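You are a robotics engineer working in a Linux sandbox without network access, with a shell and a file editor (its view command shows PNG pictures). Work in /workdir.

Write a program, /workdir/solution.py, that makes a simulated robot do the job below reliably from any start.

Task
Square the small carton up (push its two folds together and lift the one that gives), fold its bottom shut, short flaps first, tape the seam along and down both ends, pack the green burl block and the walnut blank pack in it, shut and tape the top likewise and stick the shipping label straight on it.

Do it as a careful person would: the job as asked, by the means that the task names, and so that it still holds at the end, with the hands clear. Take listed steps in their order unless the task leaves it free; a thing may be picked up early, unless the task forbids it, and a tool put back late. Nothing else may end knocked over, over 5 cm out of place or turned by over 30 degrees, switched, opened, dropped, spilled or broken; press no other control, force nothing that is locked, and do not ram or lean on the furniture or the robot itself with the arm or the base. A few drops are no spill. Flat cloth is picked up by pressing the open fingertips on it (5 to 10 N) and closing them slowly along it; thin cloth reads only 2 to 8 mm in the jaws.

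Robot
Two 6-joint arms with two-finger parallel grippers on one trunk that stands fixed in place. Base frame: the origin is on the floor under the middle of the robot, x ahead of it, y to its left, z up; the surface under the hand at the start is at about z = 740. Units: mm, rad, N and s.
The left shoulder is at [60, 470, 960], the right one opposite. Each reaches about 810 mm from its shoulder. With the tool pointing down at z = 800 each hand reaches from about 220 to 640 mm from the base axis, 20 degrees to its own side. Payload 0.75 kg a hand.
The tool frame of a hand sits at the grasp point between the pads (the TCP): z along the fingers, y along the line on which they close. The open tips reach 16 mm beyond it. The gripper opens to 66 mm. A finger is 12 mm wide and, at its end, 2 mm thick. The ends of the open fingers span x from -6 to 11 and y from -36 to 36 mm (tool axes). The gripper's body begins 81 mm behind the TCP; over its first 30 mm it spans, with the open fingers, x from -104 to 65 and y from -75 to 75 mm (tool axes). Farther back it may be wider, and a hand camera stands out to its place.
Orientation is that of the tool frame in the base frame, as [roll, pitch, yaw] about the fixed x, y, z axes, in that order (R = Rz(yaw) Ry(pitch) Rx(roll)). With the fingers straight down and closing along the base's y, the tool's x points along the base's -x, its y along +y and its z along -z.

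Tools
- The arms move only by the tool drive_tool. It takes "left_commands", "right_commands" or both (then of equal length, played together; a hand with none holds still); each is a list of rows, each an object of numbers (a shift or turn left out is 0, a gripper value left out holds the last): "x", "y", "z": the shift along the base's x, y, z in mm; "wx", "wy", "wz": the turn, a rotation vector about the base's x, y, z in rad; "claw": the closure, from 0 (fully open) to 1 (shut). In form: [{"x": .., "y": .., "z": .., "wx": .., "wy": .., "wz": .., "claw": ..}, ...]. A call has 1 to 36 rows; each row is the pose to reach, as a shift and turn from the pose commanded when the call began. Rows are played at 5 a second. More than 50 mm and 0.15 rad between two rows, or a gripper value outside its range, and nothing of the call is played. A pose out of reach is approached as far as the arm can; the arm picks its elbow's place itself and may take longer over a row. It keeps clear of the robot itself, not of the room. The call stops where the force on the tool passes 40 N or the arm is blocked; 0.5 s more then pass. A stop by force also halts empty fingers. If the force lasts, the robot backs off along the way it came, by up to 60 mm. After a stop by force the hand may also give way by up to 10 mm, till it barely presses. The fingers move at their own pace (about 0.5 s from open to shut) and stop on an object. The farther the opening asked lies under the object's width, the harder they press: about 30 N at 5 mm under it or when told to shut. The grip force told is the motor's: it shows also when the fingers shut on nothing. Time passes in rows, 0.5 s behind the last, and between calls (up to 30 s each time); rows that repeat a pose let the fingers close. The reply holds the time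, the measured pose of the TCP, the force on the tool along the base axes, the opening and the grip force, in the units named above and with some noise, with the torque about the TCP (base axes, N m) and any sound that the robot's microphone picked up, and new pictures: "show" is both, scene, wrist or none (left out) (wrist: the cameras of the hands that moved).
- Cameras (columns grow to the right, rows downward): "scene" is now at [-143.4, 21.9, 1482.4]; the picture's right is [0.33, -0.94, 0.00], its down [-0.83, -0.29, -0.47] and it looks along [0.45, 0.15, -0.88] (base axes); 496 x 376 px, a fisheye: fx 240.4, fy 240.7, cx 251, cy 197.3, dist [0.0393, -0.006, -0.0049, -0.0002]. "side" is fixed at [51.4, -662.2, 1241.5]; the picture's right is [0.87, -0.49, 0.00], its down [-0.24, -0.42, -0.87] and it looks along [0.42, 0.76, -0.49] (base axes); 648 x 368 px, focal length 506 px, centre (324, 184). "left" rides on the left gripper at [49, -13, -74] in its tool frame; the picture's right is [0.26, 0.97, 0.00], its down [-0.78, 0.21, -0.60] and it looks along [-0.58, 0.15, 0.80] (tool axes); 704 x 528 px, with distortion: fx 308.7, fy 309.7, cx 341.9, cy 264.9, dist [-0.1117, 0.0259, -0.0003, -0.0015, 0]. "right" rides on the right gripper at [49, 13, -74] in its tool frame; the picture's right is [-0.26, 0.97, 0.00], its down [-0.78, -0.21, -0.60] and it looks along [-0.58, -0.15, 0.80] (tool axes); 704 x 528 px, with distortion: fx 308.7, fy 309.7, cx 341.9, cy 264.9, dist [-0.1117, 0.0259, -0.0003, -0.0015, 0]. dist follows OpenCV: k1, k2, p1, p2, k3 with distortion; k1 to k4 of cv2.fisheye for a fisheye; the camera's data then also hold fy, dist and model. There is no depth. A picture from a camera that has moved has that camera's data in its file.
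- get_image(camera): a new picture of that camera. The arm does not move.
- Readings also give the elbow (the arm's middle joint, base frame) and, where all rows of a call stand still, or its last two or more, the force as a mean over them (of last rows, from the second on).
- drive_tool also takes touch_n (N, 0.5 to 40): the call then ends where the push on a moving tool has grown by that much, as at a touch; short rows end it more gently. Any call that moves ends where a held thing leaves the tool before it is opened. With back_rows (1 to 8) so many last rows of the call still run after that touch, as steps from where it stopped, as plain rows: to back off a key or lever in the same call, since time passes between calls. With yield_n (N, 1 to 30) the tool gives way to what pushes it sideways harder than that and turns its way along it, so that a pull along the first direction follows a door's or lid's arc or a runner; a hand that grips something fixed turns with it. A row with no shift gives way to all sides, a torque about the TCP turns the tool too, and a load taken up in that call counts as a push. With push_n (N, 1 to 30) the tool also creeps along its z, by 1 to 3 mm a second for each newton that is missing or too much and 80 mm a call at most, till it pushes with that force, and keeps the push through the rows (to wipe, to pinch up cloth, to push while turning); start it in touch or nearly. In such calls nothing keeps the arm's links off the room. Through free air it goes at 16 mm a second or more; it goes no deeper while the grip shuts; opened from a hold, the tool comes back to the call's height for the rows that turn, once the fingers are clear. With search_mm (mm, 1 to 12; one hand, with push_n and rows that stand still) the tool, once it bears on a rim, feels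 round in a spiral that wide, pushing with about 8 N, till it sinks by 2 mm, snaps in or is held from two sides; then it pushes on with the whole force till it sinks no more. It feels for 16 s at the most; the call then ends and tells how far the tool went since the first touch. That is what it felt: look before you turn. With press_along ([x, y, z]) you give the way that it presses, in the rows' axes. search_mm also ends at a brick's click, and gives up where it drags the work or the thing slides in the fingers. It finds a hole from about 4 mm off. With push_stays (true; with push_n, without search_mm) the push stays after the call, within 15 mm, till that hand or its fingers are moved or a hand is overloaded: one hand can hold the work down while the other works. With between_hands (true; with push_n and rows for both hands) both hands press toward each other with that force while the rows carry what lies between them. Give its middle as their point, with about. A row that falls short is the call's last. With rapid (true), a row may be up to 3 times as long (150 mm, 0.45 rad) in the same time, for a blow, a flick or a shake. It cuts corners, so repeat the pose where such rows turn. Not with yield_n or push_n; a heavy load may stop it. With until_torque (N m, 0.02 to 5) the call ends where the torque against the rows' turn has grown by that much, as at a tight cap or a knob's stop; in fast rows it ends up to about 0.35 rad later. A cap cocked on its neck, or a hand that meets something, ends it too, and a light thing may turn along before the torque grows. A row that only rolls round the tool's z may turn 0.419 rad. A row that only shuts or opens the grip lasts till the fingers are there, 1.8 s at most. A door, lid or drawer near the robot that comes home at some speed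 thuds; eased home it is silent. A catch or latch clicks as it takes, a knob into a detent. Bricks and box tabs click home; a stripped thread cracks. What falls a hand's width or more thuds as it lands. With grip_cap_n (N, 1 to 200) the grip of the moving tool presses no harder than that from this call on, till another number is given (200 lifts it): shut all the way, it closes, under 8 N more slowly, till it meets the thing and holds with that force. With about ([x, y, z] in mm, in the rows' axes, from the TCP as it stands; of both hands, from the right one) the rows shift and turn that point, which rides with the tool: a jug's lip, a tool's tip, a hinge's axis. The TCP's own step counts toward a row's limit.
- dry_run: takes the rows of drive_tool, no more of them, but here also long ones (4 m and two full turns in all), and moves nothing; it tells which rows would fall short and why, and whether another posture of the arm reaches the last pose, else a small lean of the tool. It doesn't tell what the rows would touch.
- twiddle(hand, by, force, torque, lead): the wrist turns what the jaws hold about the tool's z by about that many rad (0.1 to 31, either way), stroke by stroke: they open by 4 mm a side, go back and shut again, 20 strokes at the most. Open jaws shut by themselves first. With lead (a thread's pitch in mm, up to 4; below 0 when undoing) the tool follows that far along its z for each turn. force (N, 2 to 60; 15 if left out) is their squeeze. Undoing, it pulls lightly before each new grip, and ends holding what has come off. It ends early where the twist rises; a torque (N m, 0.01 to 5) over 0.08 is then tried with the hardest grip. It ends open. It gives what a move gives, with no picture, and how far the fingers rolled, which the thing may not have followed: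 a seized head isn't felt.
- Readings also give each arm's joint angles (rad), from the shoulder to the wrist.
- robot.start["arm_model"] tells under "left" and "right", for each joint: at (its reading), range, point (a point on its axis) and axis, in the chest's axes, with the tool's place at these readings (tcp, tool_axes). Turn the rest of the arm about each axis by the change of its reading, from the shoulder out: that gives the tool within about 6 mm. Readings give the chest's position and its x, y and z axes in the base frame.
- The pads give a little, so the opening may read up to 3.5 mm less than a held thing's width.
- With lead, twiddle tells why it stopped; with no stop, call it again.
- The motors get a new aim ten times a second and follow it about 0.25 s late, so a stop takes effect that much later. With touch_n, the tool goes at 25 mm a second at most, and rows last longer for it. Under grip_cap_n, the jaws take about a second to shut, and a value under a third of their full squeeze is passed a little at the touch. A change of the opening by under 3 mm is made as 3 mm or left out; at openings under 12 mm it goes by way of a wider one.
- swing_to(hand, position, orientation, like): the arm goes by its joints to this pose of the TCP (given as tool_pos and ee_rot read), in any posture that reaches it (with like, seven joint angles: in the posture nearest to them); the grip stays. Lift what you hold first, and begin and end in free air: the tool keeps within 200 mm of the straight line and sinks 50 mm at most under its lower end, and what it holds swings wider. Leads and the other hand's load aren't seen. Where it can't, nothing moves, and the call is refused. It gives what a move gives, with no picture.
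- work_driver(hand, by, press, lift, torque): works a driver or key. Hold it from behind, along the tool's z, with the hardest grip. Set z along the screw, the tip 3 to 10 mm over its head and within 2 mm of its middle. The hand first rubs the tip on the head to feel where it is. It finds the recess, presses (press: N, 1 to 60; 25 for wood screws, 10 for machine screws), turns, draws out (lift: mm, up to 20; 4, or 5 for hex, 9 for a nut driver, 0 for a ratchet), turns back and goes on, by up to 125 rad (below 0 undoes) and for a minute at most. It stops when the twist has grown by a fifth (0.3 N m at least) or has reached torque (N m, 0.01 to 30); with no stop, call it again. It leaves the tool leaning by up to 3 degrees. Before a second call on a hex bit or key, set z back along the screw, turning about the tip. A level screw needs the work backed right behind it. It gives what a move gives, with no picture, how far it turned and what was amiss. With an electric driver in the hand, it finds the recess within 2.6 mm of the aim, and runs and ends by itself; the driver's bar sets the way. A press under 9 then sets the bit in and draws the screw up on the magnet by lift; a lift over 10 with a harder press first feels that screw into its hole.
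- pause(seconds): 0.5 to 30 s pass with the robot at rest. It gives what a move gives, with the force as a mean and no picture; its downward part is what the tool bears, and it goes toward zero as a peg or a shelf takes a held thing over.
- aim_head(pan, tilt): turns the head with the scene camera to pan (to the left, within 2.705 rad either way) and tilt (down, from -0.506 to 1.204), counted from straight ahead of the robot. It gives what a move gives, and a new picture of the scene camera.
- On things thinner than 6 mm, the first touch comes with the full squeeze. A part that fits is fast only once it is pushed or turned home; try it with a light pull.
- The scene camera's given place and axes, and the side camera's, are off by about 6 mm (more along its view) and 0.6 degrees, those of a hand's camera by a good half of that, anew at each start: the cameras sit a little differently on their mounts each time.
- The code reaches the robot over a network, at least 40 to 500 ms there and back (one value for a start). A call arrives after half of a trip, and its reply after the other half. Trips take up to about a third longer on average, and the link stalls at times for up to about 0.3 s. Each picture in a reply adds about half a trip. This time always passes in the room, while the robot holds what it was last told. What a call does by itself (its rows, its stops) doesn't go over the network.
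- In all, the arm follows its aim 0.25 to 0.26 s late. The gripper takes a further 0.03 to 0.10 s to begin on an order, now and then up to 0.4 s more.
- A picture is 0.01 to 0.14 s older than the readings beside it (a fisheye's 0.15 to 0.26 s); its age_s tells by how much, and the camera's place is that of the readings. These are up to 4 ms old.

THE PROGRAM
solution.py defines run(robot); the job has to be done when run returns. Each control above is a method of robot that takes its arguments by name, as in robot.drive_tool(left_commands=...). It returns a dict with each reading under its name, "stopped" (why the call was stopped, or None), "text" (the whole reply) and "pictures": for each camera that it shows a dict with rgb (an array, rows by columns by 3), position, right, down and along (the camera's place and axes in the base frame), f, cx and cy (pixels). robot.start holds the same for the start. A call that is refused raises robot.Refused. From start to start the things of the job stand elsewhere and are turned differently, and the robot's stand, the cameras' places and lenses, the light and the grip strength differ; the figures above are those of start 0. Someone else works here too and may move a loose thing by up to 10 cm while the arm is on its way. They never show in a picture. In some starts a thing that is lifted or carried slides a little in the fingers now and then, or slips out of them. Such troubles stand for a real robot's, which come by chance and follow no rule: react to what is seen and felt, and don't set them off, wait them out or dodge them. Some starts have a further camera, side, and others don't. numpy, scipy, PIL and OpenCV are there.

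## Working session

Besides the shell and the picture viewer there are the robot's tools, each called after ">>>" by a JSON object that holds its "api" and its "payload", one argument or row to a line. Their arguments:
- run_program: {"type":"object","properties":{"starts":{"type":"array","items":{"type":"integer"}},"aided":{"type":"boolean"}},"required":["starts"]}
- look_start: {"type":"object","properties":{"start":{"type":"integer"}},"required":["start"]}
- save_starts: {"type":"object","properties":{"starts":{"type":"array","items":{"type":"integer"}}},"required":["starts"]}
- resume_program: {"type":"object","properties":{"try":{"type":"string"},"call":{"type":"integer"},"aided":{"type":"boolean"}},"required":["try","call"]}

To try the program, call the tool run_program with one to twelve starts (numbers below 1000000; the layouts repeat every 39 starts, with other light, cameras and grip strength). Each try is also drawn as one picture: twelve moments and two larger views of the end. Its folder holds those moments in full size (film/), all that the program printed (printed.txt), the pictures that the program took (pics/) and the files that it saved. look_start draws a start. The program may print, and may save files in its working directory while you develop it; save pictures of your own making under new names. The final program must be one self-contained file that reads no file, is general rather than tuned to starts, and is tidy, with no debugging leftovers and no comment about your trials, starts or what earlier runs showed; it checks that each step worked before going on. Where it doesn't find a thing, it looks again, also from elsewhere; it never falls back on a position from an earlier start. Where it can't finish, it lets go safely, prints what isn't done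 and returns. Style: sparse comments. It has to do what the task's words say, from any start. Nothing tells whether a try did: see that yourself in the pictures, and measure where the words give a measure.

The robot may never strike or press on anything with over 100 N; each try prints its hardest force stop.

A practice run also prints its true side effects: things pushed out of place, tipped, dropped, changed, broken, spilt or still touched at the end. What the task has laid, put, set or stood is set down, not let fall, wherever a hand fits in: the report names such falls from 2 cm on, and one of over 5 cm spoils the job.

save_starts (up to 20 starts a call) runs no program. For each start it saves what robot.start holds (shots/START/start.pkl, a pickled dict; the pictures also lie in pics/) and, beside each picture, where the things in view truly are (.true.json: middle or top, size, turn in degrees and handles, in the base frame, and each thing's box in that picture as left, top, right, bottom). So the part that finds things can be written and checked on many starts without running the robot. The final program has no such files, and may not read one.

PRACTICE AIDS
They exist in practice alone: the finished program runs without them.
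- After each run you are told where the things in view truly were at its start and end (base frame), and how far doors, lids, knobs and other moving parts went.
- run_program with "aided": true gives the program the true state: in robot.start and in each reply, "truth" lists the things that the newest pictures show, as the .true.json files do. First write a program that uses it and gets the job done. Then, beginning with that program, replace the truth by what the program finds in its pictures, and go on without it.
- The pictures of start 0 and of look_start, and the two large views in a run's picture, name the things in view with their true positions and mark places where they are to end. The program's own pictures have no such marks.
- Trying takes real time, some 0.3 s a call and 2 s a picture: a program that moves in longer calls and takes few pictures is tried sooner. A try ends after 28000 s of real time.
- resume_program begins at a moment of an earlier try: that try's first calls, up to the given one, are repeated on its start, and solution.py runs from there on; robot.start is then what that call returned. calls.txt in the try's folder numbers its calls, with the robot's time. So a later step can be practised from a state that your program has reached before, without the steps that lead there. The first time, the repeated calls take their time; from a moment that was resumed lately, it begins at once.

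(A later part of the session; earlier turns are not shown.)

```bash
cd /workdir && cat src/f_job.py
```

```text
LOOKS = ((-0.1, 0.8), (0.35, 0.75), (-0.55, 0.75))
SHUT = (90, 90, 90, 90)
GROUND = pose((0, 0, TABLE - 50)), vec(2000, 2000, 50)
LABEL_SPOT = pose((0, -30, CARD))
STAND = pose(PLATFORM.mean(0) - 50 * Z), (PLATFORM[2] - PLATFORM[0]) / 2 + (18, 0, 60)


def near(A, B, mm, deg):
    return np.linalg.norm(A[:2, 3] - B[:2, 3]) < mm and gap(A, B)[1] < math.radians(deg)


def flare(box):
    return max(-box.flaps[::2].min(), 0)


def footprint(T, half):
    return apply(T, outline(CORNERS[[1, 3, 7, 5]] * half, [8] * 4)[:, 0])


def block_box(name, A):
    half = BLOCKS[name][0] / 2
    return shifted(A, half[2] * Z), half


class Job:
    def __init__(self, robot):
        self.rig = Rig(robot)
        self.eyes = Eyes(self.rig)
        self.blocks, self.packed, self.held = {}, [], None
        self.box, self.gun_grip, self.tries = None, GUN_GRIP, 0
        self.heights = [4.8, 4.2, 5.5, 4.6, 6.5]

    def steps(self):
        return [("look the table over", self.survey), ("make room", self.make_room), ("square the carton up", self.square_up),
                ("stand it on end", self.stand_up), ("fold the bottom shut", self.shut_bottom), ("tape the bottom", self.tape),
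                ("turn it over", self.turn_over), ("pack the blocks", self.pack), ("fold the top shut", self.shut_top), ("tape the top", self.tape),
                ("stick the label on", self.stick_label), ("put the tape gun back", self.tidy_up)]

    def attempt(self, step):
        for self.tries in range(5):
            try:
                return step()
            except Failed as why:
                note('  FAILED: %s' % why)
                trouble = why
                self.back_off()
        raise trouble

    def back_off(self):
        rig = self.rig
        for arm in (rig.right, rig.left):
            with suppress(Failed):
                rig.go(arm, arm.read, opening=None if arm.weight else max(arm.opening, 40), hold=2)
                rig.go(arm, *arm.away(20 * Z - 25 * arm.goal[:3, 2], 80 * Z - 55 * arm.goal[:3, 2]), speed=80)
        with suppress(Failed):
            self.lay_gun_down()
        with suppress(Failed):
            rest(rig)

    def turn_head(self, pan, tilt):
        return self.rig.call("aim_head", pan=pan, tilt=tilt)["pictures"]["scene"]

    def find(self, what, finder):
        """Look for a thing; if need be, with the free arms drawn back and from other sides."""
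        rig = self.rig
        found = finder(self.eyes.view(rig.picture("scene")))
        if found is None:
            note('  %s not seen at once' % what)
            free = [a for a in (rig.left, rig.right) if not (a.weight or a.effort.any() or a.opening < 12)]
            if free:
                rest(rig, *free)
            for look in LOOKS[::-1]:
                if found is None or look == LOOKS[0]:
                    view = self.eyes.view(self.turn_head(*look))
                    found = finder(view) if found is None else found
        if found is None:
            raise Failed(f"{what} can't be seen")
        return found

    def see(self, *guesses, **spread):
        """Find the carton near one of the states that it may be in, or else farther off."""
        def finder(view):
            fits = [find_carton(view, box, **spread) for box in guesses]
            for d in sorted(grid((-50, 0, 50), range(-150, 151, 50)), key=np.linalg.norm):
                if max(found for _, found in fits) < 0.64:
                    fits += [find_carton(view, Carton(box.stance, box.state + np.pad(d, (0, 7))), **{**spread, "spread": (25, 25, 14)}) for box in guesses]
            box, found = max(fits, key=lambda fit: fit[1])
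            csnap(self.rig, box, found)
            return box if found > (0.66 if box.stance == "lying" else 0.57) else None

        return self.keep(self.find("the carton", finder))

    def keep(self, box):
        self.box, self.rig.obstacles["carton"] = box, box.bounds()
        return box

    def see_flat(self):
        box = Carton.at("lying", self.find("the flat carton", find_flat), angle=2)
        csnap(self.rig, box, 1)
        return self.keep(box)

    def see_blocks(self):
        """A block that is out of sight has the other one lying on it."""
        names = [name for name in BLOCKS if name not in self.packed and name != self.held]

        def finder(view):
            found = {name: find_block(view, name, TABLE) for name in names}
            seen = [A for A in found.values() if A is not None]
            if len(seen) == len(names) and (len(seen) < 2 or gap(*seen)[0] > 42):
                return found
            if len(names) == 2 and self.piled:
                upper, lower = sorted(names, key=lambda name: name != self.piled)
                A = find_block(view, upper, TABLE + BLOCKS[lower][0][2])
                return None if A is None else {upper: A, lower: placed(*A[:2, 3], TABLE, heading(A))}

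        self.blocks = self.find("a block", finder)
        self.piled = next((name for name, A in self.blocks.items() if A[2, 3] > TABLE), None)
        bsnap(self.rig, self.blocks)
        return self.blocks

    def things(self, *but):
        return [STAND, self.feeder[0], (self.label, vec(*LABEL / 2 + 10, 8))] + [block_box(name, A) for name, A in self.blocks.items() if name not in but]

    def left_limit(self, name):
        """How far to the left the table is free of this block; in line with the carton the left hand needs more room."""
        p = footprint(*block_box(name, self.blocks[name]))
        return (p[:, 1] + np.interp(np.abs(p[:, 0] - self.x), (50, 90), (0, 40))).min()

    def survey(self):
        rest(self.rig)
        for pan in (0.0, 0.3, -0.3):
            if not self.eyes.head_known:
                self.eyes.calibrate_head(self.turn_head(pan, 1.15))
        self.x = max(350, find_table_edge(self.eyes.view(self.turn_head(*LOOKS[0]))) + 96)
        self.label = self.find("the label", find_label)
        self.feeder = [(self.label @ pose((26, 0, -38)), vec(59, 60, 38)), (self.label, vec(*LABEL / 2, 1))]
        self.gun_home = self.see_gun()
        self.piled = None
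        self.see_blocks()
        C = self.see_flat().base
        marks = [(flat_model(), C)] + [(block_model(name), A) for name, A in self.blocks.items()]
        for arm, y in ((self.rig.left, -15), (self.rig.right, -75)):
            views = []
            for T in gazes(arm.side, apply(C, y * Y), self.things()):
                self.rig.travel({arm: T}, {arm: 66})
                views.append(self.eyes.hand_view(arm))
            rest(self.rig, arm)
            self.eyes.calibrate_arm(arm.side, views, marks)

    def make_room(self):
        self.clear_blocks()
        x, y = max(356, self.x - 36), min(self.box.base[1, 3], min(map(self.left_limit, self.blocks)) - 345)
        spots = (placed(x, np.clip(y, -228 + 0.6 * (x - 356), -120), TABLE, 0) for x in (x, x - 10, x - 20))
        self.flat_spot = best(spots, lambda C: clearance([left_stop(C, 130, 0), left_stop(C, 190, 30)], self.feeder), 14)
        view = self.eyes.view(self.rig.picture("scene"))
        self.parking = parking(view, self.see_gun(), self.flat_spot)
        note('  spot %s parking %s %.0f' % (self.flat_spot[:2, 3], self.parking[:2, 3], heading(self.parking)))
        self.move_gun(self.parking)

    def hover(self, arm, finder, planner, checker):
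        """Take a hand to the beginning of its path to a thing, and make sure that nobody has moved the thing meanwhile."""
        A = finder()
        for _ in range(3):
            path = planner(A)
            self.rig.travel({arm: posture(arm.side, *path)}, {arm: 66})
            if checker(self.eyes.hand_view(arm), A):
                return path
            rest(self.rig, arm)
            before, A = A, finder()
            if near(before, A, 6, 4):
                break
        path = planner(A)
        self.rig.travel({arm: posture(arm.side, *path)})
        return path

    def see_gun(self):
        return self.find("the tape gun", find_gun)

    def move_gun(self, goal):
        rig = self.rig
        turn_gun(rig, self.hover(rig.right, self.see_gun, lambda A: easiest("right", turnings(A, goal), [GROUND]), gun_seen_at))
        rest(rig, rig.right)
        if not near(self.see_gun(), goal, 30, 15):
            raise Failed("the tape gun isn't where it was to go")

    def clear_blocks(self):
        """Lay a block that is in the way of the work on the other one."""
        if self.held is None:
            self.see_blocks()
            name = min(self.blocks, key=self.left_limit)
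            if self.piled or self.left_limit(name) > 95:
                return
            self.draw_out(max(self.blocks, key=self.left_limit))
            self.fetch(name)
        name, L = self.held, self.rig.left
        rest(self.rig, L)
        self.see_blocks()
        (lower, A), = self.blocks.items()
        down = at_block(shifted(A, BLOCKS[lower][0][2] * Z), BLOCKS[name][0][2], self.things(lower))[1]
        self.piled = name
        self.put([shifted(down, d * Z) for d in (70, 15, -2)])
        rest(self.rig, L)
        self.see_blocks()

    def label_gap(self, name, A):
        """How far a block at A, and the fingers that take it, stay from the label."""
        path = at_block(A, BLOCKS[name][0][2], self.things(name))
        return min(clearance(path, self.feeder, HULL), outside(footprint(placed(*A[:2, 3], LABEL_Z, heading(A)), BLOCKS[name][0] * (0.5, 0.5, 0)), *self.feeder[1]).min())

    def hover_at_block(self, name, *holds):
        return self.hover(self.rig.left, lambda: self.see_blocks()[name], lambda A: at_block(A, BLOCKS[name][0][2], self.things(name), *holds),
                          lambda view, A: block_seen_at(view, name, A))

    def draw_out(self, name):
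        """A block that lies too near the label is taken by its end and drawn away from it."""
        if self.label_gap(name, self.blocks[name]) < 7:
            path = self.hover_at_block(name, ((28, 30), (28, 45), (42, 48), (55, 50)))
            shift = best((-d * self.label[:3, 0] for d in range(15, 70, 8)), lambda d: self.label_gap(name, shifted(self.blocks[name], d)), 16)
            draw_block(self.rig, path, shift)
            rest(self.rig, self.rig.left)

    def fetch(self, name):
        rig, height = self.rig, BLOCKS[name][0][2]
        for _ in range(4):
            try:
                self.draw_out(name)
                self.way_back = self.hover_at_block(name)
                if self.label_gap(name, self.blocks[name]) < 4:
                    raise Failed("a block lies too near the label")
                take_block(rig, self.way_back, height)
                self.held = name
                return
            except Failed as why:
                note('  retry: %s' % why)
                trouble = why
                rig.go(rig.left, *rig.left.away(0, 60 * Z), opening=66)
                rest(rig, rig.left)
        raise trouble

    def put(self, path):
        try:
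            put_block(self.rig, path)
        finally:
            self.held = self.held if self.rig.left.weight else None

    def square_up(self):
        rig, bends = self.rig, 0
        if self.tries:
            self.see_tube(self.box.base, (4, 20, 40, 62, 85), (0, 40))
            self.clear_blocks()
        else:
            self.see_flat()
        for _ in range(12):
            C, angle = self.box.base, self.box.angle
            if angle > 87 - 4 * bends:
                return
            if angle < 30 and not near(C, self.flat_spot, *((16, 6) if angle < 9 else (40, 12))):
                self.see_tube(drag(rig, C, self.flat_spot, ON_FLAT, self.things(), 60 + 2.5 * angle), (angle / 2,), (0, 30))
            elif angle < 9:
                crack_open(rig, C, self.heights[0])
                self.heights.append(self.heights.pop(0))
                self.see_tube(C, (4, 18), (12,))
            else:
                C = raise_walls(rig, C, angle)
                bends += 1
                overbend(rig, C, 5 * bends)
                rest(rig)
                self.see_tube(C, (78, 92), (-10, 15, 40))
        raise Failed("the walls won't stand square")

    def see_tube(self, C, angles, shifts):
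        box = self.see(*(Carton.at("lying", C @ pose(y * Y), angle=a) for a in angles for y in shifts), walls=8, flaps=2)
        return self.see_flat() if box.angle < 6 else box

    def handy(self, plan):
        return comfort(tumble_paths(*plan)[0], self.things())

    def tip_over(self, plans, stance, yaw):
        """Tumble the carton by the most comfortable of these plans, and see that it stands as it should."""
        plan = best(plans, self.handy, 0.12)
        self.tumbled = Carton.at(stance, plan[1] @ placed(0, 0, 0, yaw))
        tumble(self.rig, *plan)
        if self.see(self.tumbled, self.box, walls=12).stance != stance:
            raise Failed("the carton slipped")

    def stand_up(self):
        if self.tries and self.see(self.box, self.tumbled).stance == "on flaps":
            return
        box = self.box
        start = placed(*box.frame[:3, 3], box.yaw)
        ends = (placed(max(370, self.x), y, TABLE + FLAP + DEEP / 2, 0) for y in (-140, -160, -180, -200, -215))
        # With one fingertip above the other, the hands keep the loose walls square.
        self.tip_over(((start, end, LONG + 2 * CARD, TABLE + 172, (90, 180), (tilt, 103), -28) for end in ends for tilt in (95, 85)), "on flaps", -90)

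    def turn_over(self):
        def handy(B):
            return max(map(self.handy, self.flips(B)))

        if self.tries and self.see(self.box, self.tumbled).stance == "on bottom":
            return
        for _ in range(2):
            if handy(self.box.rim) < 0.05:
                self.shove(best((self.rim_at(x, y, -12) for y in (-150, -175, -200) for x in (375, 355, 335) if x > self.x - 45), handy, 0.18))
        self.tip_over(self.flips(self.box.rim), "on bottom", 0)

    def shove(self, spot):
        spot = drag(self.rig, self.box.rim, spot, ON_SHUT, self.things())
        self.see(Carton.at(self.box.stance, spot, SHUT), self.box, flaps=2)

    def flips(self, B):
        ends = (placed(x, y, TABLE + CARD + DEEP / 2 + 12, 0) for y in (-180, -195) for x in (max(375, self.x), 395, 358, 342) if x > self.x - 40)
        return ((shifted(B, -(DEEP / 2 + 12) * Z), end, SHORT + 2 * CARD, TABLE + 185, (180, 0), (102.5, 77.5)) for end in ends)

    def rim_at(self, x, y, yaw):
        return placed(x, y, self.box.rim[2, 3], yaw)

    def top_spot(self):
        return self.rim_at(max(365, self.x), -85, -33)

    def shut_bottom(self):
        self.shut(self.rim_at(max(352, self.x - 38), -115, -23))

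    def shut_top(self):
        self.shut(self.top_spot())

    def shut(self, spot):
        """Ends with the left hand holding both long flaps down."""
        rig, box = self.rig, self.box
        self.spot = spot
        if self.tries:
            box = self.see(*(Carton.at(box.stance, box.base, (a, b, a, b)) for a, b in ((-25, 0), (0, 85), (50, 85), (90, 90))), flaps=18)
        if box.flaps[::2].max() < 30:
            if not near(box.rim, spot, 18, 6) or comfort(short_paths(box.rim)) < 0:
                self.lead(take_flap(rig, [box.rim, spot], box.flaps[0]), spot)
                release_flap(rig)
                box = self.see(self.box, spread=(8, 8, 4))
            fold_short_flaps(rig, box.rim, 12 + 4 * self.tries)
            approach(rig, long_paths(box.rim, flare(box)), 30)
            box = self.see(Carton.at(box.stance, box.base, (box.flaps[0], 88, box.flaps[2], 88)), spread=(8, 8, 4))
            if box.flaps[1::2].min() < 76:
                raise Failed("the short flaps sprang back")
        if box.flaps[::2].min() < 80:
            fold_long_flaps(rig, box.rim, flare(box))
            box = self.see(Carton.at(box.stance, box.base, SHUT), spread=(8, 8, 4), flaps=2)
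        elif not near(box.rim, spot, 25, 9):
            self.shove(spot)
        straddle(rig, self.box.rim)
        rest(rig, rig.right)
        self.see(self.box, spread=(6, 6, 3), flaps=2)

    def tape(self):
        rig = self.rig
        if self.tries:
            self.shut(self.spot)
        self.fetch_gun()
        B = self.box.rim
        rig.travel({rig.right: posture("right", *taping(B))})
        gsnap(rig, 'hover')
        T = self.sight(rig.right.read @ inv(GUN_GRIP))
        if T is None or np.any(np.greater(gap(self.gun_grip, GUN_GRIP), (40, 0.28))):
            raise Failed("the tape gun has shifted in the hand")
        rips = tape_seam(rig, B, inv(T) @ rig.right.goal, self.sight)
        note('  rips %s' % rips)
        self.lay_gun_down()
        rest(rig, rig.left)
        self.check_tape()

    def check_tape(self):
        """The head sees the seam and the near end; the right hand looks at the far end."""
        rig = self.rig
        box = self.see(self.box, flaps=2)
        _, seam, near_end = tape_shares(self.eyes.view(rig.picture("scene")), box)
        rig.travel({rig.right: behind(box.rim)}, {rig.right: 66})
        far_end = tape_shares(self.eyes.hand_view(rig.right), box)[0]
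        rest(rig, rig.right)
        note('  tape %.2f %.2f %.2f' % (far_end, seam, near_end))
        if min(far_end, near_end) < 0.5 or seam < 0.8:
            raise Failed("the tape doesn't cover the seam and both ends")

    def sight(self, T):
        T = self.eyes.held_gun(T, self.box)
        note('   sight', None if T is None else I(apply(inv(self.box.rim) @ T, ROLLER) - CARD * Z))
        if T is not None:
            self.gun_grip = inv(T) @ self.rig.right.read
        return T

    def lead(self, G, spot):
        """Slide the carton by its flap till it is seen at the spot; returns the grip as it then is."""
        for _ in range(3):
            slide(self.rig, G, spot)
            box = self.see(Carton.at(self.box.stance, spot, self.box.flaps))
            G = inv(box.rim) @ self.rig.right.goal
            if near(box.rim, spot, 8, 3):
                break
        return G

    def fetch_gun(self):
        rig = self.rig
        for _ in range(4):
            gun = self.see_gun()
            try:
                if ease("right", raising(gun))[0] < 0:
                    self.move_gun(self.parking)
                take_gun(rig, self.hover(rig.right, self.see_gun, raising, gun_seen_at))
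                self.gun_grip = GUN_GRIP
                return
            except Failed as why:
                note('  retry: %s' % why)
                trouble = why
                if rig.right.weight:
                    break
                rig.go(rig.right, *rig.right.away(0, 70 * Z), opening=56)
                rest(rig, rig.right)
        raise trouble

    def lay_gun_down(self):
        if self.rig.right.weight:
            put_gun(self.rig, self.parking, self.gun_grip)

    def pack(self):
        rig, box = self.rig, self.box
        if self.tries:
            box = self.see(box, flaps=20)
        if box.flaps[::2].max() > -25:
            spread_flaps(rig, box.rim)
            box = self.see(Carton.at(box.stance, box.base, (-50, 0, -50, 0)))
        rest(rig, rig.left)
        aside = self.rim_at(box.base[0, 3], -180, 0)

        def suits(B):
            walls = footprint(B, vec(LONG / 2 + CARD, SHORT / 2 + CARD, LABEL_Z - B[2, 3]))
            return min(comfort({"left": packing(B, TABLE, 34)}), *(outside(walls, *part).min() / 50 for part in self.feeder))

        spot = best((self.rim_at(x, y, yaw) for x in (min(self.x, 365), 345, 325) for y in (-70, -50, -90) for yaw in (3, 15, -9)), suits)
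        G = take_flap(rig, [box.rim, aside, spot, self.top_spot()], box.flaps[0])
        while len(self.packed) < len(BLOCKS):
            if self.held is None:
                slide(rig, G, aside)
                self.keep(Carton.at(box.stance, aside, box.flaps))
                self.see_blocks()
                self.fetch(self.piled or next(iter(self.blocks)))
            name, floor = self.held, TABLE + CARD + sum(BLOCKS[name][0][2] for name in self.packed)
            height = BLOCKS[name][0][2]
            rig.travel({rig.left: posture("left", *packing(spot, floor, height))})
            G = self.lead(G, spot)
            self.put(packing(self.box.rim @ pose((0, 0, 9, -9, 0)[self.tries] * Y), floor, height))
            hsnap(rig, 'packed')
            self.packed.append(name)
            self.blocks.pop(name, None)
            rest(rig, rig.left)
        self.lead(G, self.top_spot())
        release_flap(rig)
        self.see(self.box, spread=(8, 8, 4))

    def stick_label(self):
        rig, L = self.rig, self.rig.left
        box = self.see(self.box, flaps=2)
        if not L.weight and not near(box.rim, self.top_spot(), 45, 14):
            self.shove(self.top_spot())
        P = self.box.rim @ LABEL_SPOT
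        if L.weight or not (self.tries and self.label_at(self.eyes.view(rig.picture("scene")), P) is not None):
            self.label = self.label if L.weight else self.find("the label", find_label)
            take, lay = label_paths(self.label, P, [*self.feeder, self.box.bounds()])
            if not L.weight:
                self.way_back = take[4:1:-2]
                take_label(rig, take)
            rig.travel({L: posture("left", *lay)})
            if self.label_at(self.eyes.view(rig.picture("scene")), self.label) is not None:
                L.carry()
                raise Failed("the label stayed on the feeder")
            lay_label(rig, lay, P)
        else:
            rig.travel({rig.right: thumb(P, 42, 40)}, {rig.right: 44})
        press_label(rig, P)
        rest(rig)
        P = self.see(self.box, flaps=2).rim @ LABEL_SPOT
        A = self.find("the label on the carton", lambda view: self.label_at(view, P))
        note('  label', I((inv(P) @ A)[:2, 3]), '%.1f' % heading(inv(P) @ A))
        if not near(A, P, 25, 8):
            raise Failed("the label lies askew")

    @staticmethod
    def label_at(view, P):
        A = fit_level(view, label_model(), (*P[:2, 3], heading(P)), P[2, 3], 0.4, (8, 8, 6))
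        return A if A is not None and view.shows(on(A, grid((-52, 0, 20, 52), (-32, 0, 32))), white) > 0.4 else None

    def tidy_up(self):
        self.move_gun(self.gun_home)

    def let_go(self):
        """Put what the left hand still holds back where it came from."""
        rig, L = self.rig, self.rig.left
        if L.weight:
            over, down = self.way_back[:2]
            rig.travel({L: posture("left", over, down)})
            rig.go(L, down, speed=60)
            L.carry()
            rig.go(L, down, down, down @ pose(-60 * Z), opening=60)
            rest(rig)


def run(robot):
    job = Job(robot)
    steps = job.steps()
    for k, (name, step) in enumerate(steps):
        try:
            job.attempt(step)
        except Failed as why:
            with suppress(Failed):
                job.let_go()
            print(f"Stopped because {why}. Not done: {', '.join(name for name, _ in steps[k:])}.")
            return
    print("The carton is packed, taped and labelled.")
```

```bash
cd /workdir && cat src/d1_fit.py src/d2_eyes.py
```

```text
STEP = 0.5
CORNERS = np.array([(a, b, c) for a in (-1, 1) for b in (-1, 1) for c in (-1, 1)], float)


def pieces(a, b, n):
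    p = np.linspace(a, b, n + 1)
    return np.stack([p[:-1], p[1:]], 1)


def outline(points, counts):
    """Short pieces along a closed polygon; a side with a count of 0 is left out."""
    return np.vstack([pieces(a, b, n) for a, b, n in zip(points, np.roll(points, -1, 0), counts) if n])


def rectangle(T, hx, hy, counts, z=0.0):
    return outline(apply(T, [(-hx, -hy, z), (hx, -hy, z), (hx, hy, z), (-hx, hy, z)]), counts)


def circle(T, centre, r, n):
    a = np.linspace(0, 2 * math.pi, n, endpoint=False)
    return outline(apply(T, np.column_stack([np.cos(a), np.sin(a), 0 * a]) * r * (1 + 3.3 / n ** 2) + centre), [1] * n)


def screened(eye, points, solids):
    """Which points lie behind one of the boxes, each a pose and half sizes."""
    out = np.zeros(len(points), bool)
    for T, half in solids:
        o, p = apply(inv(T), eye), apply(inv(T), points)
        d = p - o + 1e-9
        a, b = (-half - o) / d, (half - o) / d
        enter, leave = np.minimum(a, b).max(1), np.maximum(a, b).min(1)
        out |= (enter < leave) & (enter < 1 - 4 / np.linalg.norm(d, axis=1))
    return out


class View(Camera):
    """A picture in which models are fitted by their edges."""

    def __init__(self, picture, mount=np.eye(4)):
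        super().__init__(picture)
        self.T = self.T @ mount
        self.image = self.rgb.astype(np.float32) / 160
        self.hidden = np.zeros(self.rgb.shape[:2], np.float32)

    def sample(self, image, px, border=0):
        flat = px.reshape(len(px), -1, 2).astype(np.float32)
        out = cv2.remap(image, flat, None, cv2.INTER_LINEAR, borderMode=cv2.BORDER_CONSTANT, borderValue=(border,) * 3)
        return out.reshape(px.shape[:-1] + image.shape[2:])

    def shows(self, points, test):
        """The share of these points, as far as they are in sight, whose colour passes the test."""
        px = self.project(np.reshape(points, (1, -1, 3)))
        seen = self.sample(self.hidden, px, 1) < 0.5
        return np.sum(seen * (test(self.sample(self.image, px)) > 0.3)) / max(seen.sum(), seen.size / 3)

    def responses(self, ends, reach, gate):
        """For each piece, how much of an edge the picture shows at offsets across it (0 to 1), and where it is hidden."""
        along = ends[:, 1] - ends[:, 0]
        normal = along[:, ::-1] * (1, -1) / (np.linalg.norm(along, axis=1, keepdims=True) + 1e-9)
        offsets = np.arange(-reach - 2, reach + 2 + STEP, STEP)
        px = ends[:, :1, None] + np.linspace(0.06, 0.94, 8)[:, None, None] * along[:, None, None] + offsets[:, None] * normal[:, None, None]
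        colour = self.sample(self.image, px).mean(1)
        a, b = colour[:, 2:-6], colour[:, 6:-2]
        rise = np.linalg.norm(b - a, axis=2) + 1e-3
        d = np.log((b + 0.05) / (a + 0.05))
        contrast = np.sqrt(d.mean(2) ** 2 + 9 * d.var(2)) * gate(colour[:, :-8], colour[:, 8:]) / 0.045
        contrast = ndimage.maximum_filter1d(contrast, 3, axis=1) ** 2
        hidden = ndimage.maximum_filter1d(self.sample(self.hidden, px, 1).max(1), 5, axis=1)[:, 4:-4] > 0.3
        return (rise / ndimage.maximum_filter1d(rise, 9, axis=1)) ** 2 * contrast / (contrast + 1), hidden, normal

    def fit(self, model, guess, spread, gate):
        """The parameters near guess at which the model's edges lie on the picture's, and the share of them found.

        model gives pieces of edges (in space, or seen by a camera of its own), their weights and boxes that may hide them."""
        guess, spread = np.array(guess, float), np.array(spread, float)
        x, rng = guess, np.random.default_rng(0)
        for width, starts in ((1, 8), (0.8, 6), (0.5, 3), (0.25, 2), (0.1, 1)):
            edges, weights, solids = model(x)
            weights = np.broadcast_to(weights, len(edges))
            use = (weights > 0) & ~screened(self.T[:3, 3], edges.mean(1), solids)
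            ends = self.project(edges[use])
            slopes = np.stack([self.project(model(x + d)[0][use].mean(1)) - self.project(edges[use].mean(1)) for d in np.diag(spread / 20)], -1) * 20
            reach = int(np.clip(np.percentile(np.linalg.norm(slopes, axis=(1, 2)), 90) * 2.2 * width + 3, 4, 75))
            response, hidden, normal = self.responses(ends, reach, gate)
            slopes = np.einsum("ni,nij->nj", normal, slopes)
            weight = weights[use] * np.clip(np.linalg.norm(ends[:, 1] - ends[:, 0], axis=1) / 6, 0, 1)
            table = np.where(hidden, 0.3, response) * weight[:, None]
            step = search(table, slopes / STEP, (x - guess) / spread, width, rng, starts)
            x = x + step * spread
        at = np.arange(len(table)), np.clip(np.rint(slopes @ step / STEP + reach / STEP).astype(int), 0, table.shape[1] - 1)
        shown = weight * ~hidden[at]
        return x, float(ndimage.maximum_filter1d(response, 3, axis=1)[at] @ shown / (shown.sum() + 2))

    def sightings(self, model, T, reach=3):
        """Rows of: a point on an edge of the model, the pixel at which it shows, the edge's normal there and a weight."""
        edges, _, solids = model[0](T)
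        edges = edges[~screened(self.T[:3, 3], edges.mean(1), solids)]
        ends, middles = self.project(edges), edges.mean(1)
        response, hidden, normal = self.responses(ends, reach, model[1])
        weight = response.max(1) * ~hidden.any(1) * np.clip(np.linalg.norm(ends[:, 1] - ends[:, 0], axis=1) / 10, 0, 1)
        pixels = self.project(middles) + normal * (response.argmax(1) * STEP - reach)[:, None]
        return np.column_stack([middles, pixels, normal, weight])[weight > 0.3]

    def misses(self, T, sightings):
        """By how many pixels a camera at T would see these edges elsewhere."""
        return ((self.pixels(apply(inv(T), sightings[:, :3])) - sightings[:, 3:5]) * sightings[:, 5:7]).sum(1) * sightings[:, 7]

    def locate(self, model, T, spread, pivot=np.zeros(3)):
        """The nudge that brings the camera to where it sees the model at T as the picture shows it."""
        return self.fit(lambda x: model[0](self.T @ inv(nudged(self.T, x, pivot)) @ T), np.zeros(6), spread, model[1])


def nudged(T, x, pivot=np.zeros(3)):
    """T shifted along and turned (in degrees) about its own axes through this point."""
    return T @ pose(pivot + x[:3], from_rotvec(np.radians(x[3:6]))) @ pose(-pivot)


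def search(table, slopes, offset, width, rng, starts):
    """The step that moves all rows of the table onto their highest values, found by narrowing down random tries."""
    n, size = table.shape
    rows = np.arange(n) * size

    def scores(tries, blur):
        smooth = ndimage.gaussian_filter1d(ndimage.maximum_filter1d(table, 1 + 2 * int(blur / 2), axis=1), max(blur / 2, 0.6), axis=1).ravel()
        d = np.clip(tries @ slopes.T + size // 2, 0, size - 1.001)
        i = d.astype(int)
        return (smooth[rows + i] * (1 + i - d) + smooth[rows + i + 1] * (d - i)).sum(1) - 0.25 * ((tries + offset) ** 2).sum(1)

    def narrow(mean, root):
        for _ in range(12):
            tries = mean + rng.standard_normal((500, len(mean))) @ root.T
            best = tries[np.argsort(scores(tries, np.median(np.linalg.norm(slopes @ root, axis=1)) * 0.25))[-40:]]
            mean, root = best.mean(0), np.linalg.cholesky(np.cov(best.T).reshape(root.shape) + 0.12 * root @ root.T)
        return mean

    ends = np.array([narrow(rng.standard_normal(len(offset)) * width * (k > 0), np.eye(len(offset)) * width * (0.7 if k else 1.2)) for k in range(starts)])
    return ends[scores(ends, 2).argmax()]


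def tint(colour):
    """Red and blue against green, whatever the brightness."""
    c = np.log(colour + 0.05)
    return np.stack([c[..., 0] - c[..., 1], c[..., 2] - c[..., 1]], -1)


def like(colour, wanted, width):
    return np.exp(-0.5 * ((tint(colour) - wanted) ** 2).sum(-1) / width ** 2)


PLATFORM = np.array([(-242, -605, 833), (178, -605, 833), (178, 605, 833), (-242, 605, 833)], float)
WOOD, GREY, RED, ORANGE = vec(0, 0), vec(-0.18, 0.31), vec(0.83, 0.13), vec(0.26, -0.57)
BLOCKS = {"green burl block": (vec(120, 45, 34), vec(-0.75, -0.03), 0.2), "walnut blank pack": (vec(130, 44, 22), vec(0.23, -0.11), 0.07)}
LABEL, LABEL_Z = vec(114, 76), 815.0
ROLL, ROLLER, ROLLER_R = vec(39, 8, 29), vec(141.5, -50.5, 29), 12.0
CELL = 4.0
ARM_SPREAD = vec(*np.radians([1, 1, 1, 3, 3, 3]), 8, 8, 5)


def grid(us, vs):
    return np.array([(u, v) for u in us for v in vs], float)


def ring(centre, r):
    a = np.linspace(0, 2 * math.pi, 10, endpoint=False)
    return np.column_stack([np.cos(a), np.sin(a)]) * r + centre


def on(T, points, z=0.0):
    return apply(T, np.column_stack([points, np.full(len(points), z)]))


def orange(colour):
    return like(colour, ORANGE, 0.2)


def white(colour):
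    return like(colour, GREY, 0.15) * np.clip((colour.mean(-1) - 1.05) / 0.25, 0, 1)


def match(view, z, area, turns, marks, pad=70):
    """The place and turn at which a pattern shows best in a level plane, and how well (0 to 1).

    A mark holds a map over the picture, the points where it is high and those where it is low."""
    xs, ys = (np.arange(a - pad * CELL, b + pad * CELL, CELL) for a, b in area)
    px = view.project(np.stack([*np.meshgrid(xs, ys, indexing="ij"), np.full((len(xs), len(ys)), z)], -1))
    maps = [view.sample(m.astype(np.float32), px) for m, _, _ in marks]
    best = (-1.0,)
    for yaw in turns:
        def mean(m, points):
            cells = np.rint(np.reshape(points, (-1, 2)) @ rz(math.radians(yaw))[:2, :2].T / CELL).astype(int) + pad
            return sum(m[i:i + len(xs) - 2 * pad, j:j + len(ys) - 2 * pad] for i, j in cells) / max(len(cells), 1)

        score = np.prod([np.clip(mean(m, high) - mean(m, low), 0, 1) + 0.1 for m, (_, high, low) in zip(maps, marks)], 0)
        i, j = np.unravel_index(score.argmax(), score.shape)
        best = max(best, (score[i, j] ** (1 / len(marks)) - 0.1, xs[i + pad], ys[j + pad], yaw))
    return best[1:], best[0]


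def find_table_edge(view):
    xs, ys = np.arange(200, 400, 2.0), np.arange(-600, 200, 10.0)
    colour = np.median(view.sample(view.image, view.project(np.stack([*np.meshgrid(xs, ys, indexing="ij"), np.full((len(xs), len(ys)), TABLE)], -1))), 1)
    return xs[np.argmax((like(colour, WOOD, 0.1) > 0.5) & (colour.mean(1) > 0.78))]


def block_model(name):
    """A model is a pair: what gives its edges at a pose, and what tells whether two colours may meet at one."""
    size, shade, width = BLOCKS[name]
    hx, hy, h = size / (2, 2, 1)

    def edges(T):
        posts = [pieces(*apply(T, [(s * hx, t * hy, 0), (s * hx, t * hy, h)]), 1) for s, t in grid((-1, 1), (-1, 1))]
        return np.vstack([rectangle(T, hx, hy, (5, 2, 5, 2), z) for z in (0, h)] + posts), 1, [(T @ pose(h / 2 * Z), size / 2 - 1)]

    def gate(a, b):
        return np.max([like(a, shade, width * 1.5), like(b, shade, width * 1.5), np.abs(like(a, WOOD, 0.1) - like(b, WOOD, 0.1))], 0) * 0.5

    return edges, gate


def label_model():
    return lambda T: (rectangle(T, *LABEL / 2, (6, 4, 6, 4)), 1, []), lambda a, b: np.clip(white(b) - white(a), 0, 1) * 0.3


def gun_model():
    def edges(T):
        roll, hub = [circle(T, ROLL + z * Z, 54, 12) for z in (-24, 24)], circle(T, ROLL + 25 * Z, 38, 10)
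        handle = [rectangle(T @ pose((-87, -17, 29)), 66, 11, (4, 0, 4, 1), z) for z in (-12, 12)]
        solids = [(T @ pose(ROLL, rot(Z, t)), vec(49, 19, 23)) for t in (0, 45, 90, 135)] + [(T @ pose((-87, -17, 29)), vec(65, 10, 11))]
        return np.vstack([*roll, hub, *handle]), 1, solids

    return edges, lambda a, b: np.max([like(c, shade, 0.2) for c in (a, b) for shade in (RED, ORANGE)], 0) * 0.3


def untaped(a, b):
    return np.maximum(orange(a), orange(b)) < 0.4


def card_colour(a, b):
    return np.maximum(like(a, WOOD, 0.12), like(b, WOOD, 0.12)) * untaped(a, b)


def seam_model():
    def edges(T):
        return np.vstack([rectangle(T @ pose((0, s * FLAP / 2, CARD)), LONG / 2 - 3, FLAP / 2 - 0.5, (12, 6, 12, 6)) for s in (1, -1)]), 1, []

    return edges, lambda a, b: like(b, WOOD, 0.12) * np.clip(b.mean(-1) * 3 - 1.6, 0, 1) * untaped(a, b)


def flat_model():
    hx, left, right = DEEP / 2 + FLAP, LONG / 2, -LONG / 2 - SHORT
    half = np.array([(DEEP / 2, right, 12), (DEEP / 2, right + 3, 12), (hx, right + 3, 12), (hx, left - SHORT, 12),
                     (hx, left - SHORT, CARD), (hx, left - 3, CARD), (hx, left - 3, 7), (DEEP / 2, left - 3, 7), (DEEP / 2, left, 7)])
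    counts = [0, 3, 8, 0, 5, 0, 3, 0]
    edges = outline(np.vstack([half, half[::-1] * (-1, 1, 1)]), counts + [4] + counts[::-1] + [4])
    return lambda T: (apply(T, edges), 1, []), lambda a, b: like(b, WOOD, 0.1) * (b.mean(-1) > a.mean(-1)) * 1.5


def finger_model(side):
    """The outline of the open fingers as the hand's own camera sees it."""
    lines = [(((x, 33 * s, -40), (-2, 33 * s, 12)), ((10.2, 38 * s, 10), (16, 52 * s, -20))) for s, x in ((SIGN[side], -5.7), (-SIGN[side], -13.1))]
    edges = np.vstack([pieces(*line, 6) for pair in lines for line in pair])
    return lambda T: (apply(T, edges), 1, []), lambda a, b: (np.minimum(a, b).mean(-1) < 0.45) * (np.maximum(a, b).mean(-1) > 0.4) * 0.3


def fit_level(view, model, guess, z, least, spread=(5, 5, 5)):
    x, found = view.fit(lambda x: model[0](placed(*x[:2], z, x[2])), guess, spread, model[1])
    return placed(*x[:2], z, x[2]) if found > least else None


def find_block(view, name, floor, area=((200, 640), (-350, 520))):
    size, shade, width = BLOCKS[name]
    own, light = like(view.image, shade, width) * (view.image.mean(2) > 0.3), white(view.image)
    ends = grid(size[0] / 2 - vec(32, 20, 8), (-12, 0, 12))
    guess, score = match(view, floor + size[2], area, range(-90, 90, 10),
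                         [(own, ends, []), (own, -ends, []), (light, grid((-10, 0, 10), (-12, 0, 12)), grid((-10, 10), (-34, 34)))], 20)
    return fit_level(view, block_model(name), guess, floor, 0.25) if score > 0.35 else None


def block_seen_at(view, name, A):
    size, shade, width = BLOCKS[name]
    end = grid(size[0] / 2 - vec(22, 14, 6), (-15, 0, 15))
    shares = [view.shows(on(A, s * end, size[2]), lambda colour: like(colour, shade, 1.6 * width) * (like(colour, WOOD, 0.08) < 0.5)) for s in (1, -1)]
    note('   block shows', I(np.array(shares) * 100))
    return min(shares) > 0.6


def find_label(view):
    light = white(view.image)
    dark = like(view.image, GREY, 0.12) * (view.image.mean(2) < 0.9)
    hx, hy = LABEL / 2
    side = grid((-20, 0, 20, 40), (hy + 9,))
    guess, score = match(view, LABEL_Z, ((380, 760), (-200, 450)), range(-70, 71, 5),
                         [(light, grid((-50, -25, 0, 25, 50), (-32, 0, 32)), []), (dark, side, []), (dark, side * (1, -1), []), (dark, grid((hx + 12,), (-25, 0, 25)), [])], 24)
    return fit_level(view, label_model(), guess, LABEL_Z, 0.4) if score > 0.35 else None


def prism(points, *heights):
    return np.vstack([on(np.eye(4), np.array(points, float), z) for z in heights])


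# The gun lies on its side plate; after a fall it may stand on either edge or lie on its other side.
GUN_RESTS = [pose(z * Z, rot(Y, -pitch) @ rot(X, roll)) @ pose(-29 * Z) for z, pitch, roll in ((29, 0, 0), (45.6, 6.7, 90), (48, 20.5, -90), (29, 0, 180))]
HANDLE, REEL = prism(grid((-150, -25), (-25, -9)), 18, 41), prism(ring(ROLL[:2], 53), 7, 52)
NOSE = prism([(70, -36), (137, -61), (150, -53)], 8, 50)
PLATE = prism([(-38, 25), (-38, -30), (148, -52), (140, -28), (50, 25)], 1)
HUBS = [prism(ring(ROLL[:2], 36), z) for z in (4, 54)]


def gun_cover(view, A, colours):
    """For the gun's red and for its orange parts at A: how many pixels are in sight, and how many of them have that colour."""
    eye = apply(inv(A), view.T[:3, 3])
    groups = [[(HANDLE, 1)], [(REEL, 2), (HUBS[int(eye[2] > 29)], 1)], [(NOSE, 2)]]
    parts = sum(sorted(groups, key=lambda group: -np.linalg.norm(group[0][0].mean(0) - eye)), []) + [(PLATE, 0)] * int(eye[2] < 0)
    px = view.project(apply(A, np.vstack([points for points, _ in parts]))).clip(-999, 1999)
    drawn = np.zeros(view.hidden.shape, np.uint8)
    for part, (_, k) in zip(np.split(px, np.cumsum([len(points) for points, _ in parts])), parts):
        cv2.fillConvexPoly(drawn, cv2.convexHull(np.int32(part * 8)), k, shift=3)
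    x, y, w, h = cv2.boundingRect(drawn)
    at = np.s_[y:y + h, x:x + w]
    masks = [(drawn[at] == k) & (view.hidden[at] == 0) for k in (1, 2)]
    return np.array([(mask.sum(), colour[at][mask].sum()) for mask, colour in zip(masks, colours)])


def gun_colours(view):
    return like(view.image, RED, 0.28) > 0.3, orange(view.image) > 0.3


def climb(score, x, steps):
    """The best score near x and its place, found by ever shorter steps."""
    top = score(x), tuple(x)
    for step in steps:
        while (new := max((score(p), tuple(p)) for p in top[1] + step * np.vstack([np.eye(len(x)), -np.eye(len(x))])))[0] > top[0]:
            top = new
    return top


def find_gun(view):
    colours, disc = gun_colours(view), np.vstack([ring((0, 0), r) for r in (15, 35, 55)])
    (*middle, _), score = match(view, TABLE + 40, ((200, 860), (-980, 60)), [0], [(colour, disc, []) for colour in colours], 15)

    def at(x, rest):
        return placed(*x[:2], TABLE, x[2]) @ pose(-20 * X) @ rest

    def gain(rest):
        return lambda x: gun_cover(view, at(x, rest), colours).sum(0) @ (-0.5, 1)

    fits = []
    for rest in GUN_RESTS if score > 0.08 else ():
        starts = sorted(((*(middle + d), yaw) for d in grid((-25, 0, 25), (-25, 0, 25)) for yaw in range(-180, 180, 20)), key=gain(rest))
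        fits += [(*climb(gain(rest), x, (10, 4, 1.5)), rest) for x in starts[-3:]]
    if fits:
        _, guess, rest = max(fits, key=lambda fit: fit[0])
        seen, right = gun_cover(view, at(guess, rest), colours).sum(0)
        edges, gate = gun_model()
        x, found = view.fit(lambda x: edges(at(x, rest)), guess, (4, 4, 3), gate)
        note('   gun', I([max(f[0] for f in fits[k:k + 3]) for k in (0, 3, 6, 9)]), I(100 * right / (seen + 1)), '%.2f' % found, I(at(x, rest)[:2, 3]), '%d' % x[2])
        return at(x, rest) if found > 0.3 and right > 0.52 * seen + 20 else None


def gun_seen_at(view, A):
    seen, red = gun_cover(view, A, gun_colours(view))[0]
    note('   gun shows', seen, red)
    return red > 0.55 * seen


def tape_shares(view, box):
    """How much of the far end, of the seam and of the near end is seen to be taped."""
    ends = [[(s * (LONG / 2 + CARD), y, z) for y in (-8, 0, 8) for z in (-12, -20, -28, -36)] for s in (1, -1)]
    seam = [(x, y, CARD) for x in range(-100, 101, 10) for y in (-7, 7)]
    return [view.shows(apply(box.rim, points), orange) for points in (ends[0], seam, ends[1])]


def find_flat(view):
    """The frame of the flat carton: under the middle of the wall that lies on the table, y toward the left fold."""
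    woody = like(view.image, WOOD, 0.15) > 0.5
    light = np.where(woody, np.clip(np.log(view.image.mean(2) + 0.01) + 2 * tint(view.image)[..., 0], -0.2, 0.3), 0) * 6
    hx, left, right = DEEP / 2 + FLAP, LONG / 2, -LONG / 2 - SHORT
    xs, ys, band = np.linspace(-hx + 12, hx - 12, 10), np.linspace(right + 12, left - 12, 14), vec(7, 14, 30)
    marks = [(light, grid(part, y - s * band), grid(part, y + s * band)) for y, s in ((left, 1), (right, -1)) for part in np.split(xs, 2)]
    marks += [(light, grid(hx - band, ys), grid(hx + band, ys)), (light, grid(2.5 * band - hx, ys), grid(-hx - band, ys))]
    guess, score = match(view, TABLE + 7, ((280, 600), (-400, 120)), np.arange(-60, 61, 2.5), marks, 82)
    return fit_level(view, flat_model(), guess, TABLE, 0.4, (5, 5, 2)) if score > 0.2 else None


def find_carton(view, box, spread=(16, 16, 6), walls=8, flaps=8):
    """The carton near its expected state, and how well its edges were found."""
    spread = np.concatenate([spread, [walls, 1], np.broadcast_to(flaps, 4)])
    x, found = view.fit(lambda x: Carton(box.stance, x).edges(), box.state, spread, card_colour)
    box = Carton(box.stance, x)
    return box, found + (0.15 * tape_shares(view, box)[1] if box.flaps.min() > 70 else 0)


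def fit_free(view, model, A, pivot):
    """Where a thing at A seems to be for a hand, whose fingers and camera are not quite where they are read."""
    x, found = view.fit(lambda x: model[0](nudged(A, x, vec(*pivot))), np.zeros(6), (10, 10, 7, 3, 3, 4), model[1])
    note('   close', x, '%.2f' % found)
    return nudged(A, x, vec(*pivot)) if found > 0.4 else None


def drum(T, centre, r, eye, n):
    """The outline of a 48 mm wide drum on the gun as it is seen from eye."""
    d = apply(inv(T), eye) - centre
    a = math.atan2(d[1], d[0]) + np.linspace(-1, 1, n + 1) * math.acos(r / np.linalg.norm(d[:2]))
    arc = centre + r * np.column_stack([np.cos(a), np.sin(a), 0 * a])
    return outline(apply(T, np.vstack([arc - 24 * Z, arc[::-1] + 24 * Z])), ([1] * n + [4]) * 2)


def sight_gun(view, T, box):
    """The pose of the held gun, which is expected at T."""
    eye, solid = view.T[:3, 3], [(box.frame, vec(LONG, SHORT, DEEP + 2 * CARD) / 2)]

    def model(x):
        W = nudged(T, x, ROLLER)
        edges = np.vstack([drum(W, ROLL, 54, eye, 8), drum(W, ROLLER, ROLLER_R, eye, 3), *(pieces(*apply(W, [(78, -32, z), (130, -58, z)]), 3) for z in (5, 53))])
        return edges, np.ones(len(edges)), solid + [(W @ pose(ROLL), vec(38, 38, 22)), (W @ pose((104, -42, 29), rot(Z, -27)), vec(36, 1, 22))]

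    def cover(x):
        W = nudged(T, x, ROLLER)
        inner, outer = (view.sample(tape, view.project(apply(W, [[(u, -50, z) for u in range(20, 150, 12) for z in zs]]))).mean() for zs in ((10, 29, 48), (-4, 62)))
        return inner - outer

    tape = orange(view.image).astype(np.float32)
    start = max((vec(u, 0, z, 0, turn, 0) for u in range(-30, 31, 10) for z in range(-60, 61, 6) for turn in range(-20, 21, 5)), key=cover)
    x, found = view.fit(model, start * (0.5, 1, 1, 1, 1, 1), (12, 4, 5, 1.5, 4, 1.5), lambda a, b: np.abs(like(a, ORANGE, 0.25) - like(b, ORANGE, 0.25)) * 0.5)
    return nudged(T, x * (1, 0, 1, 0, 1, 0), ROLLER) if found > 0.4 else None


def table_shade(view):
    spots = on(np.eye(4), grid(range(310, 540, 8), range(-700, 200, 8)), TABLE)
    colours = view.sample(view.image, view.project(spots[None]))[0]
    return np.median(colours[colours.mean(1) > 0.6 * np.percentile(colours.mean(1), 90)], 0)


class Eyes:
    def __init__(self, rig):
        self.rig, self.mount, self.head_known = rig, np.eye(4), False
        views = {arm: View(rig.picture(arm.side)) for arm in (rig.left, rig.right)}
        self.shades = {arm.side: table_shade(view) for arm, view in views.items()}
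        self.told_mounts = {arm.side: inv(arm.raw) @ view.T for arm, view in views.items()}
        self.hand_mounts = dict(self.told_mounts)

    def view(self, picture):
        """The picture with its colours measured against the table's and the robot blanked out."""
        view = View(picture, self.mount)
        view.image /= table_shade(view)
        arms = np.zeros(view.hidden.shape, np.uint8)
        for arm in (self.rig.left, self.rig.right):
            _, elbow, wrist = forward(arm.side, arm.q, True)
            p, r = arm.balls(arm.q)
            links = np.vstack([np.linspace(shoulder(arm.side), elbow, 9), np.linspace(elbow, wrist, 9)])
            for c, size in zip(np.vstack([p, links]), np.append(r + 22, [55] * 18)):
                cv2.circle(arms, tuple(map(int, view.project(c))), int(size * view.K[0, 0] / np.linalg.norm(c - view.T[:3, 3])) + 1, 1, -1)
        grey = (tint(view.image)[..., 1] > 0.15) & (view.image.mean(2) < 1.1) | (view.image.mean(2) < 0.25)
        view.hidden = ((arms > 0) & grey | (ndimage.maximum_filter(view.rgb.max(2), 3) < 12)).astype(np.float32)
        if self.head_known:
            cv2.fillPoly(view.hidden, [np.rint(view.project(outline(PLATFORM + 2 * X, (10, 30, 10, 30))[:, 0])).astype(np.int32)], 1)
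        return view

    def hand_view(self, arm):
        """A hand's picture at half size, with its colours measured against the table's and the fingers blanked out."""
        picture = self.rig.picture(arm.side)
        half = {k: picture[k] / 2 - 0.25 * (k[0] == "c") for k in ("f", "fy", "cx", "cy")}
        view = View({**picture, **half, "rgb": cv2.resize(picture["rgb"], None, fx=0.5, fy=0.5, interpolation=cv2.INTER_AREA)})
        view.q = arm.joints_at(view.T @ inv(self.told_mounts[arm.side]))
        view.T = forward(arm.side, view.q) @ self.hand_mounts[arm.side]
        view.image /= self.shades[arm.side]
        dark = (view.image.mean(2) < 0.45) & (like(view.image, GREY / 2, 0.2) > 0.3)
        view.hidden = ndimage.maximum_filter(ndimage.minimum_filter(dark, 7), 7).astype(np.float32)
        return view

    def held_gun(self, T, box):
        """While the left hand holds the flaps down, its camera looks along the seam at the gun."""
        view = self.hand_view(self.rig.left)
        B = fit_free(view, seam_model(), box.rim, -56 * X)
        if B is not None:
            view.T = box.rim @ inv(B) @ view.T
            return sight_gun(view, T, box)

    def calibrate_head(self, picture):
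        """Find how the head camera sits on its mount from the outline of the robot's own platform."""
        view, edges = self.view(picture), outline(PLATFORM, (10, 30, 10, 30))
        shade = np.median(view.sample(view.image, view.project(pieces((100, -300, 833), (100, 300, 833), 30))).reshape(-1, 3), 0)

        def gate(a, b):
            level = np.exp(-(np.log(b.mean(-1) / shade.mean() + 1e-3) / 0.5) ** 4)
            return level * like(b, tint(shade), 0.07) * np.clip((tint(b) - tint(a))[..., 1] / 0.06, 0, 1)

        x, found = view.locate((lambda T: (apply(T, edges), 1, []), gate), np.eye(4), (4, 4, 7, 0.5, 0.5, 0.5))
        self.mount, self.head_known = nudged(self.mount, x), found > 0.6

    def calibrate_arm(self, side, views, marks):
        """Find the errors of an arm and its camera from its views of things at known places, the first of them the flat carton."""
        def tool(view, x):
            return forward(side, view.q, error=x[:9] * ARM_SPREAD) @ pose(R=from_rotvec(x[9:] * 0.006))

        nudges = []
        for view in views:
            hidden, view.hidden = view.hidden, 0 * view.hidden
            nudges.append(view.locate(finger_model(side), forward(side, view.q), (2, 2, 3.5, 0.3, 0.3, 0.3))[0])
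            view.hidden = hidden
        mount, x = nudged(self.hand_mounts[side], np.median(nudges, 0)), np.zeros(12)
        wrist, seen = apply(inv(mount), -HAND * Z), {}
        for view in views:
            nudge, found = view.locate(*marks[0], (7, 7, 7, 3, 3, 3), wrist)
            view.T = nudged(view.T, nudge, wrist)
            if found > 0.5:
                seen[view] = view.sightings(*marks[0], 2)
        for loss in ("soft_l1", "cauchy", "cauchy"):
            x = least_squares(lambda x: np.concatenate([v.misses(tool(v, x) @ mount, s) for v, s in seen.items()] + [x]), x, loss=loss, f_scale=0.7).x
            for view in views:
                view.T = tool(view, x) @ mount
                seen[view] = np.vstack([view.sightings(*mark) for mark in marks])
        agreeing = [np.sum(np.abs(v.misses(v.T, s)) < 0.7) for v, s in seen.items()]
        note('  calibrated', side, np.degrees(x[:6] * ARM_SPREAD[:6]), x[6:9] * ARM_SPREAD[6:], np.median(nudges, 0)[:3], I(agreeing), I([len(s) for s in seen.values()]))
        if sum(n > 15 for n in agreeing) < 3:
            raise Failed(f"the {side} hand's camera doesn't find the carton")
        errors[side], self.hand_mounts[side] = x[:9] * ARM_SPREAD, pose(R=from_rotvec(x[9:] * 0.006)) @ mount
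```

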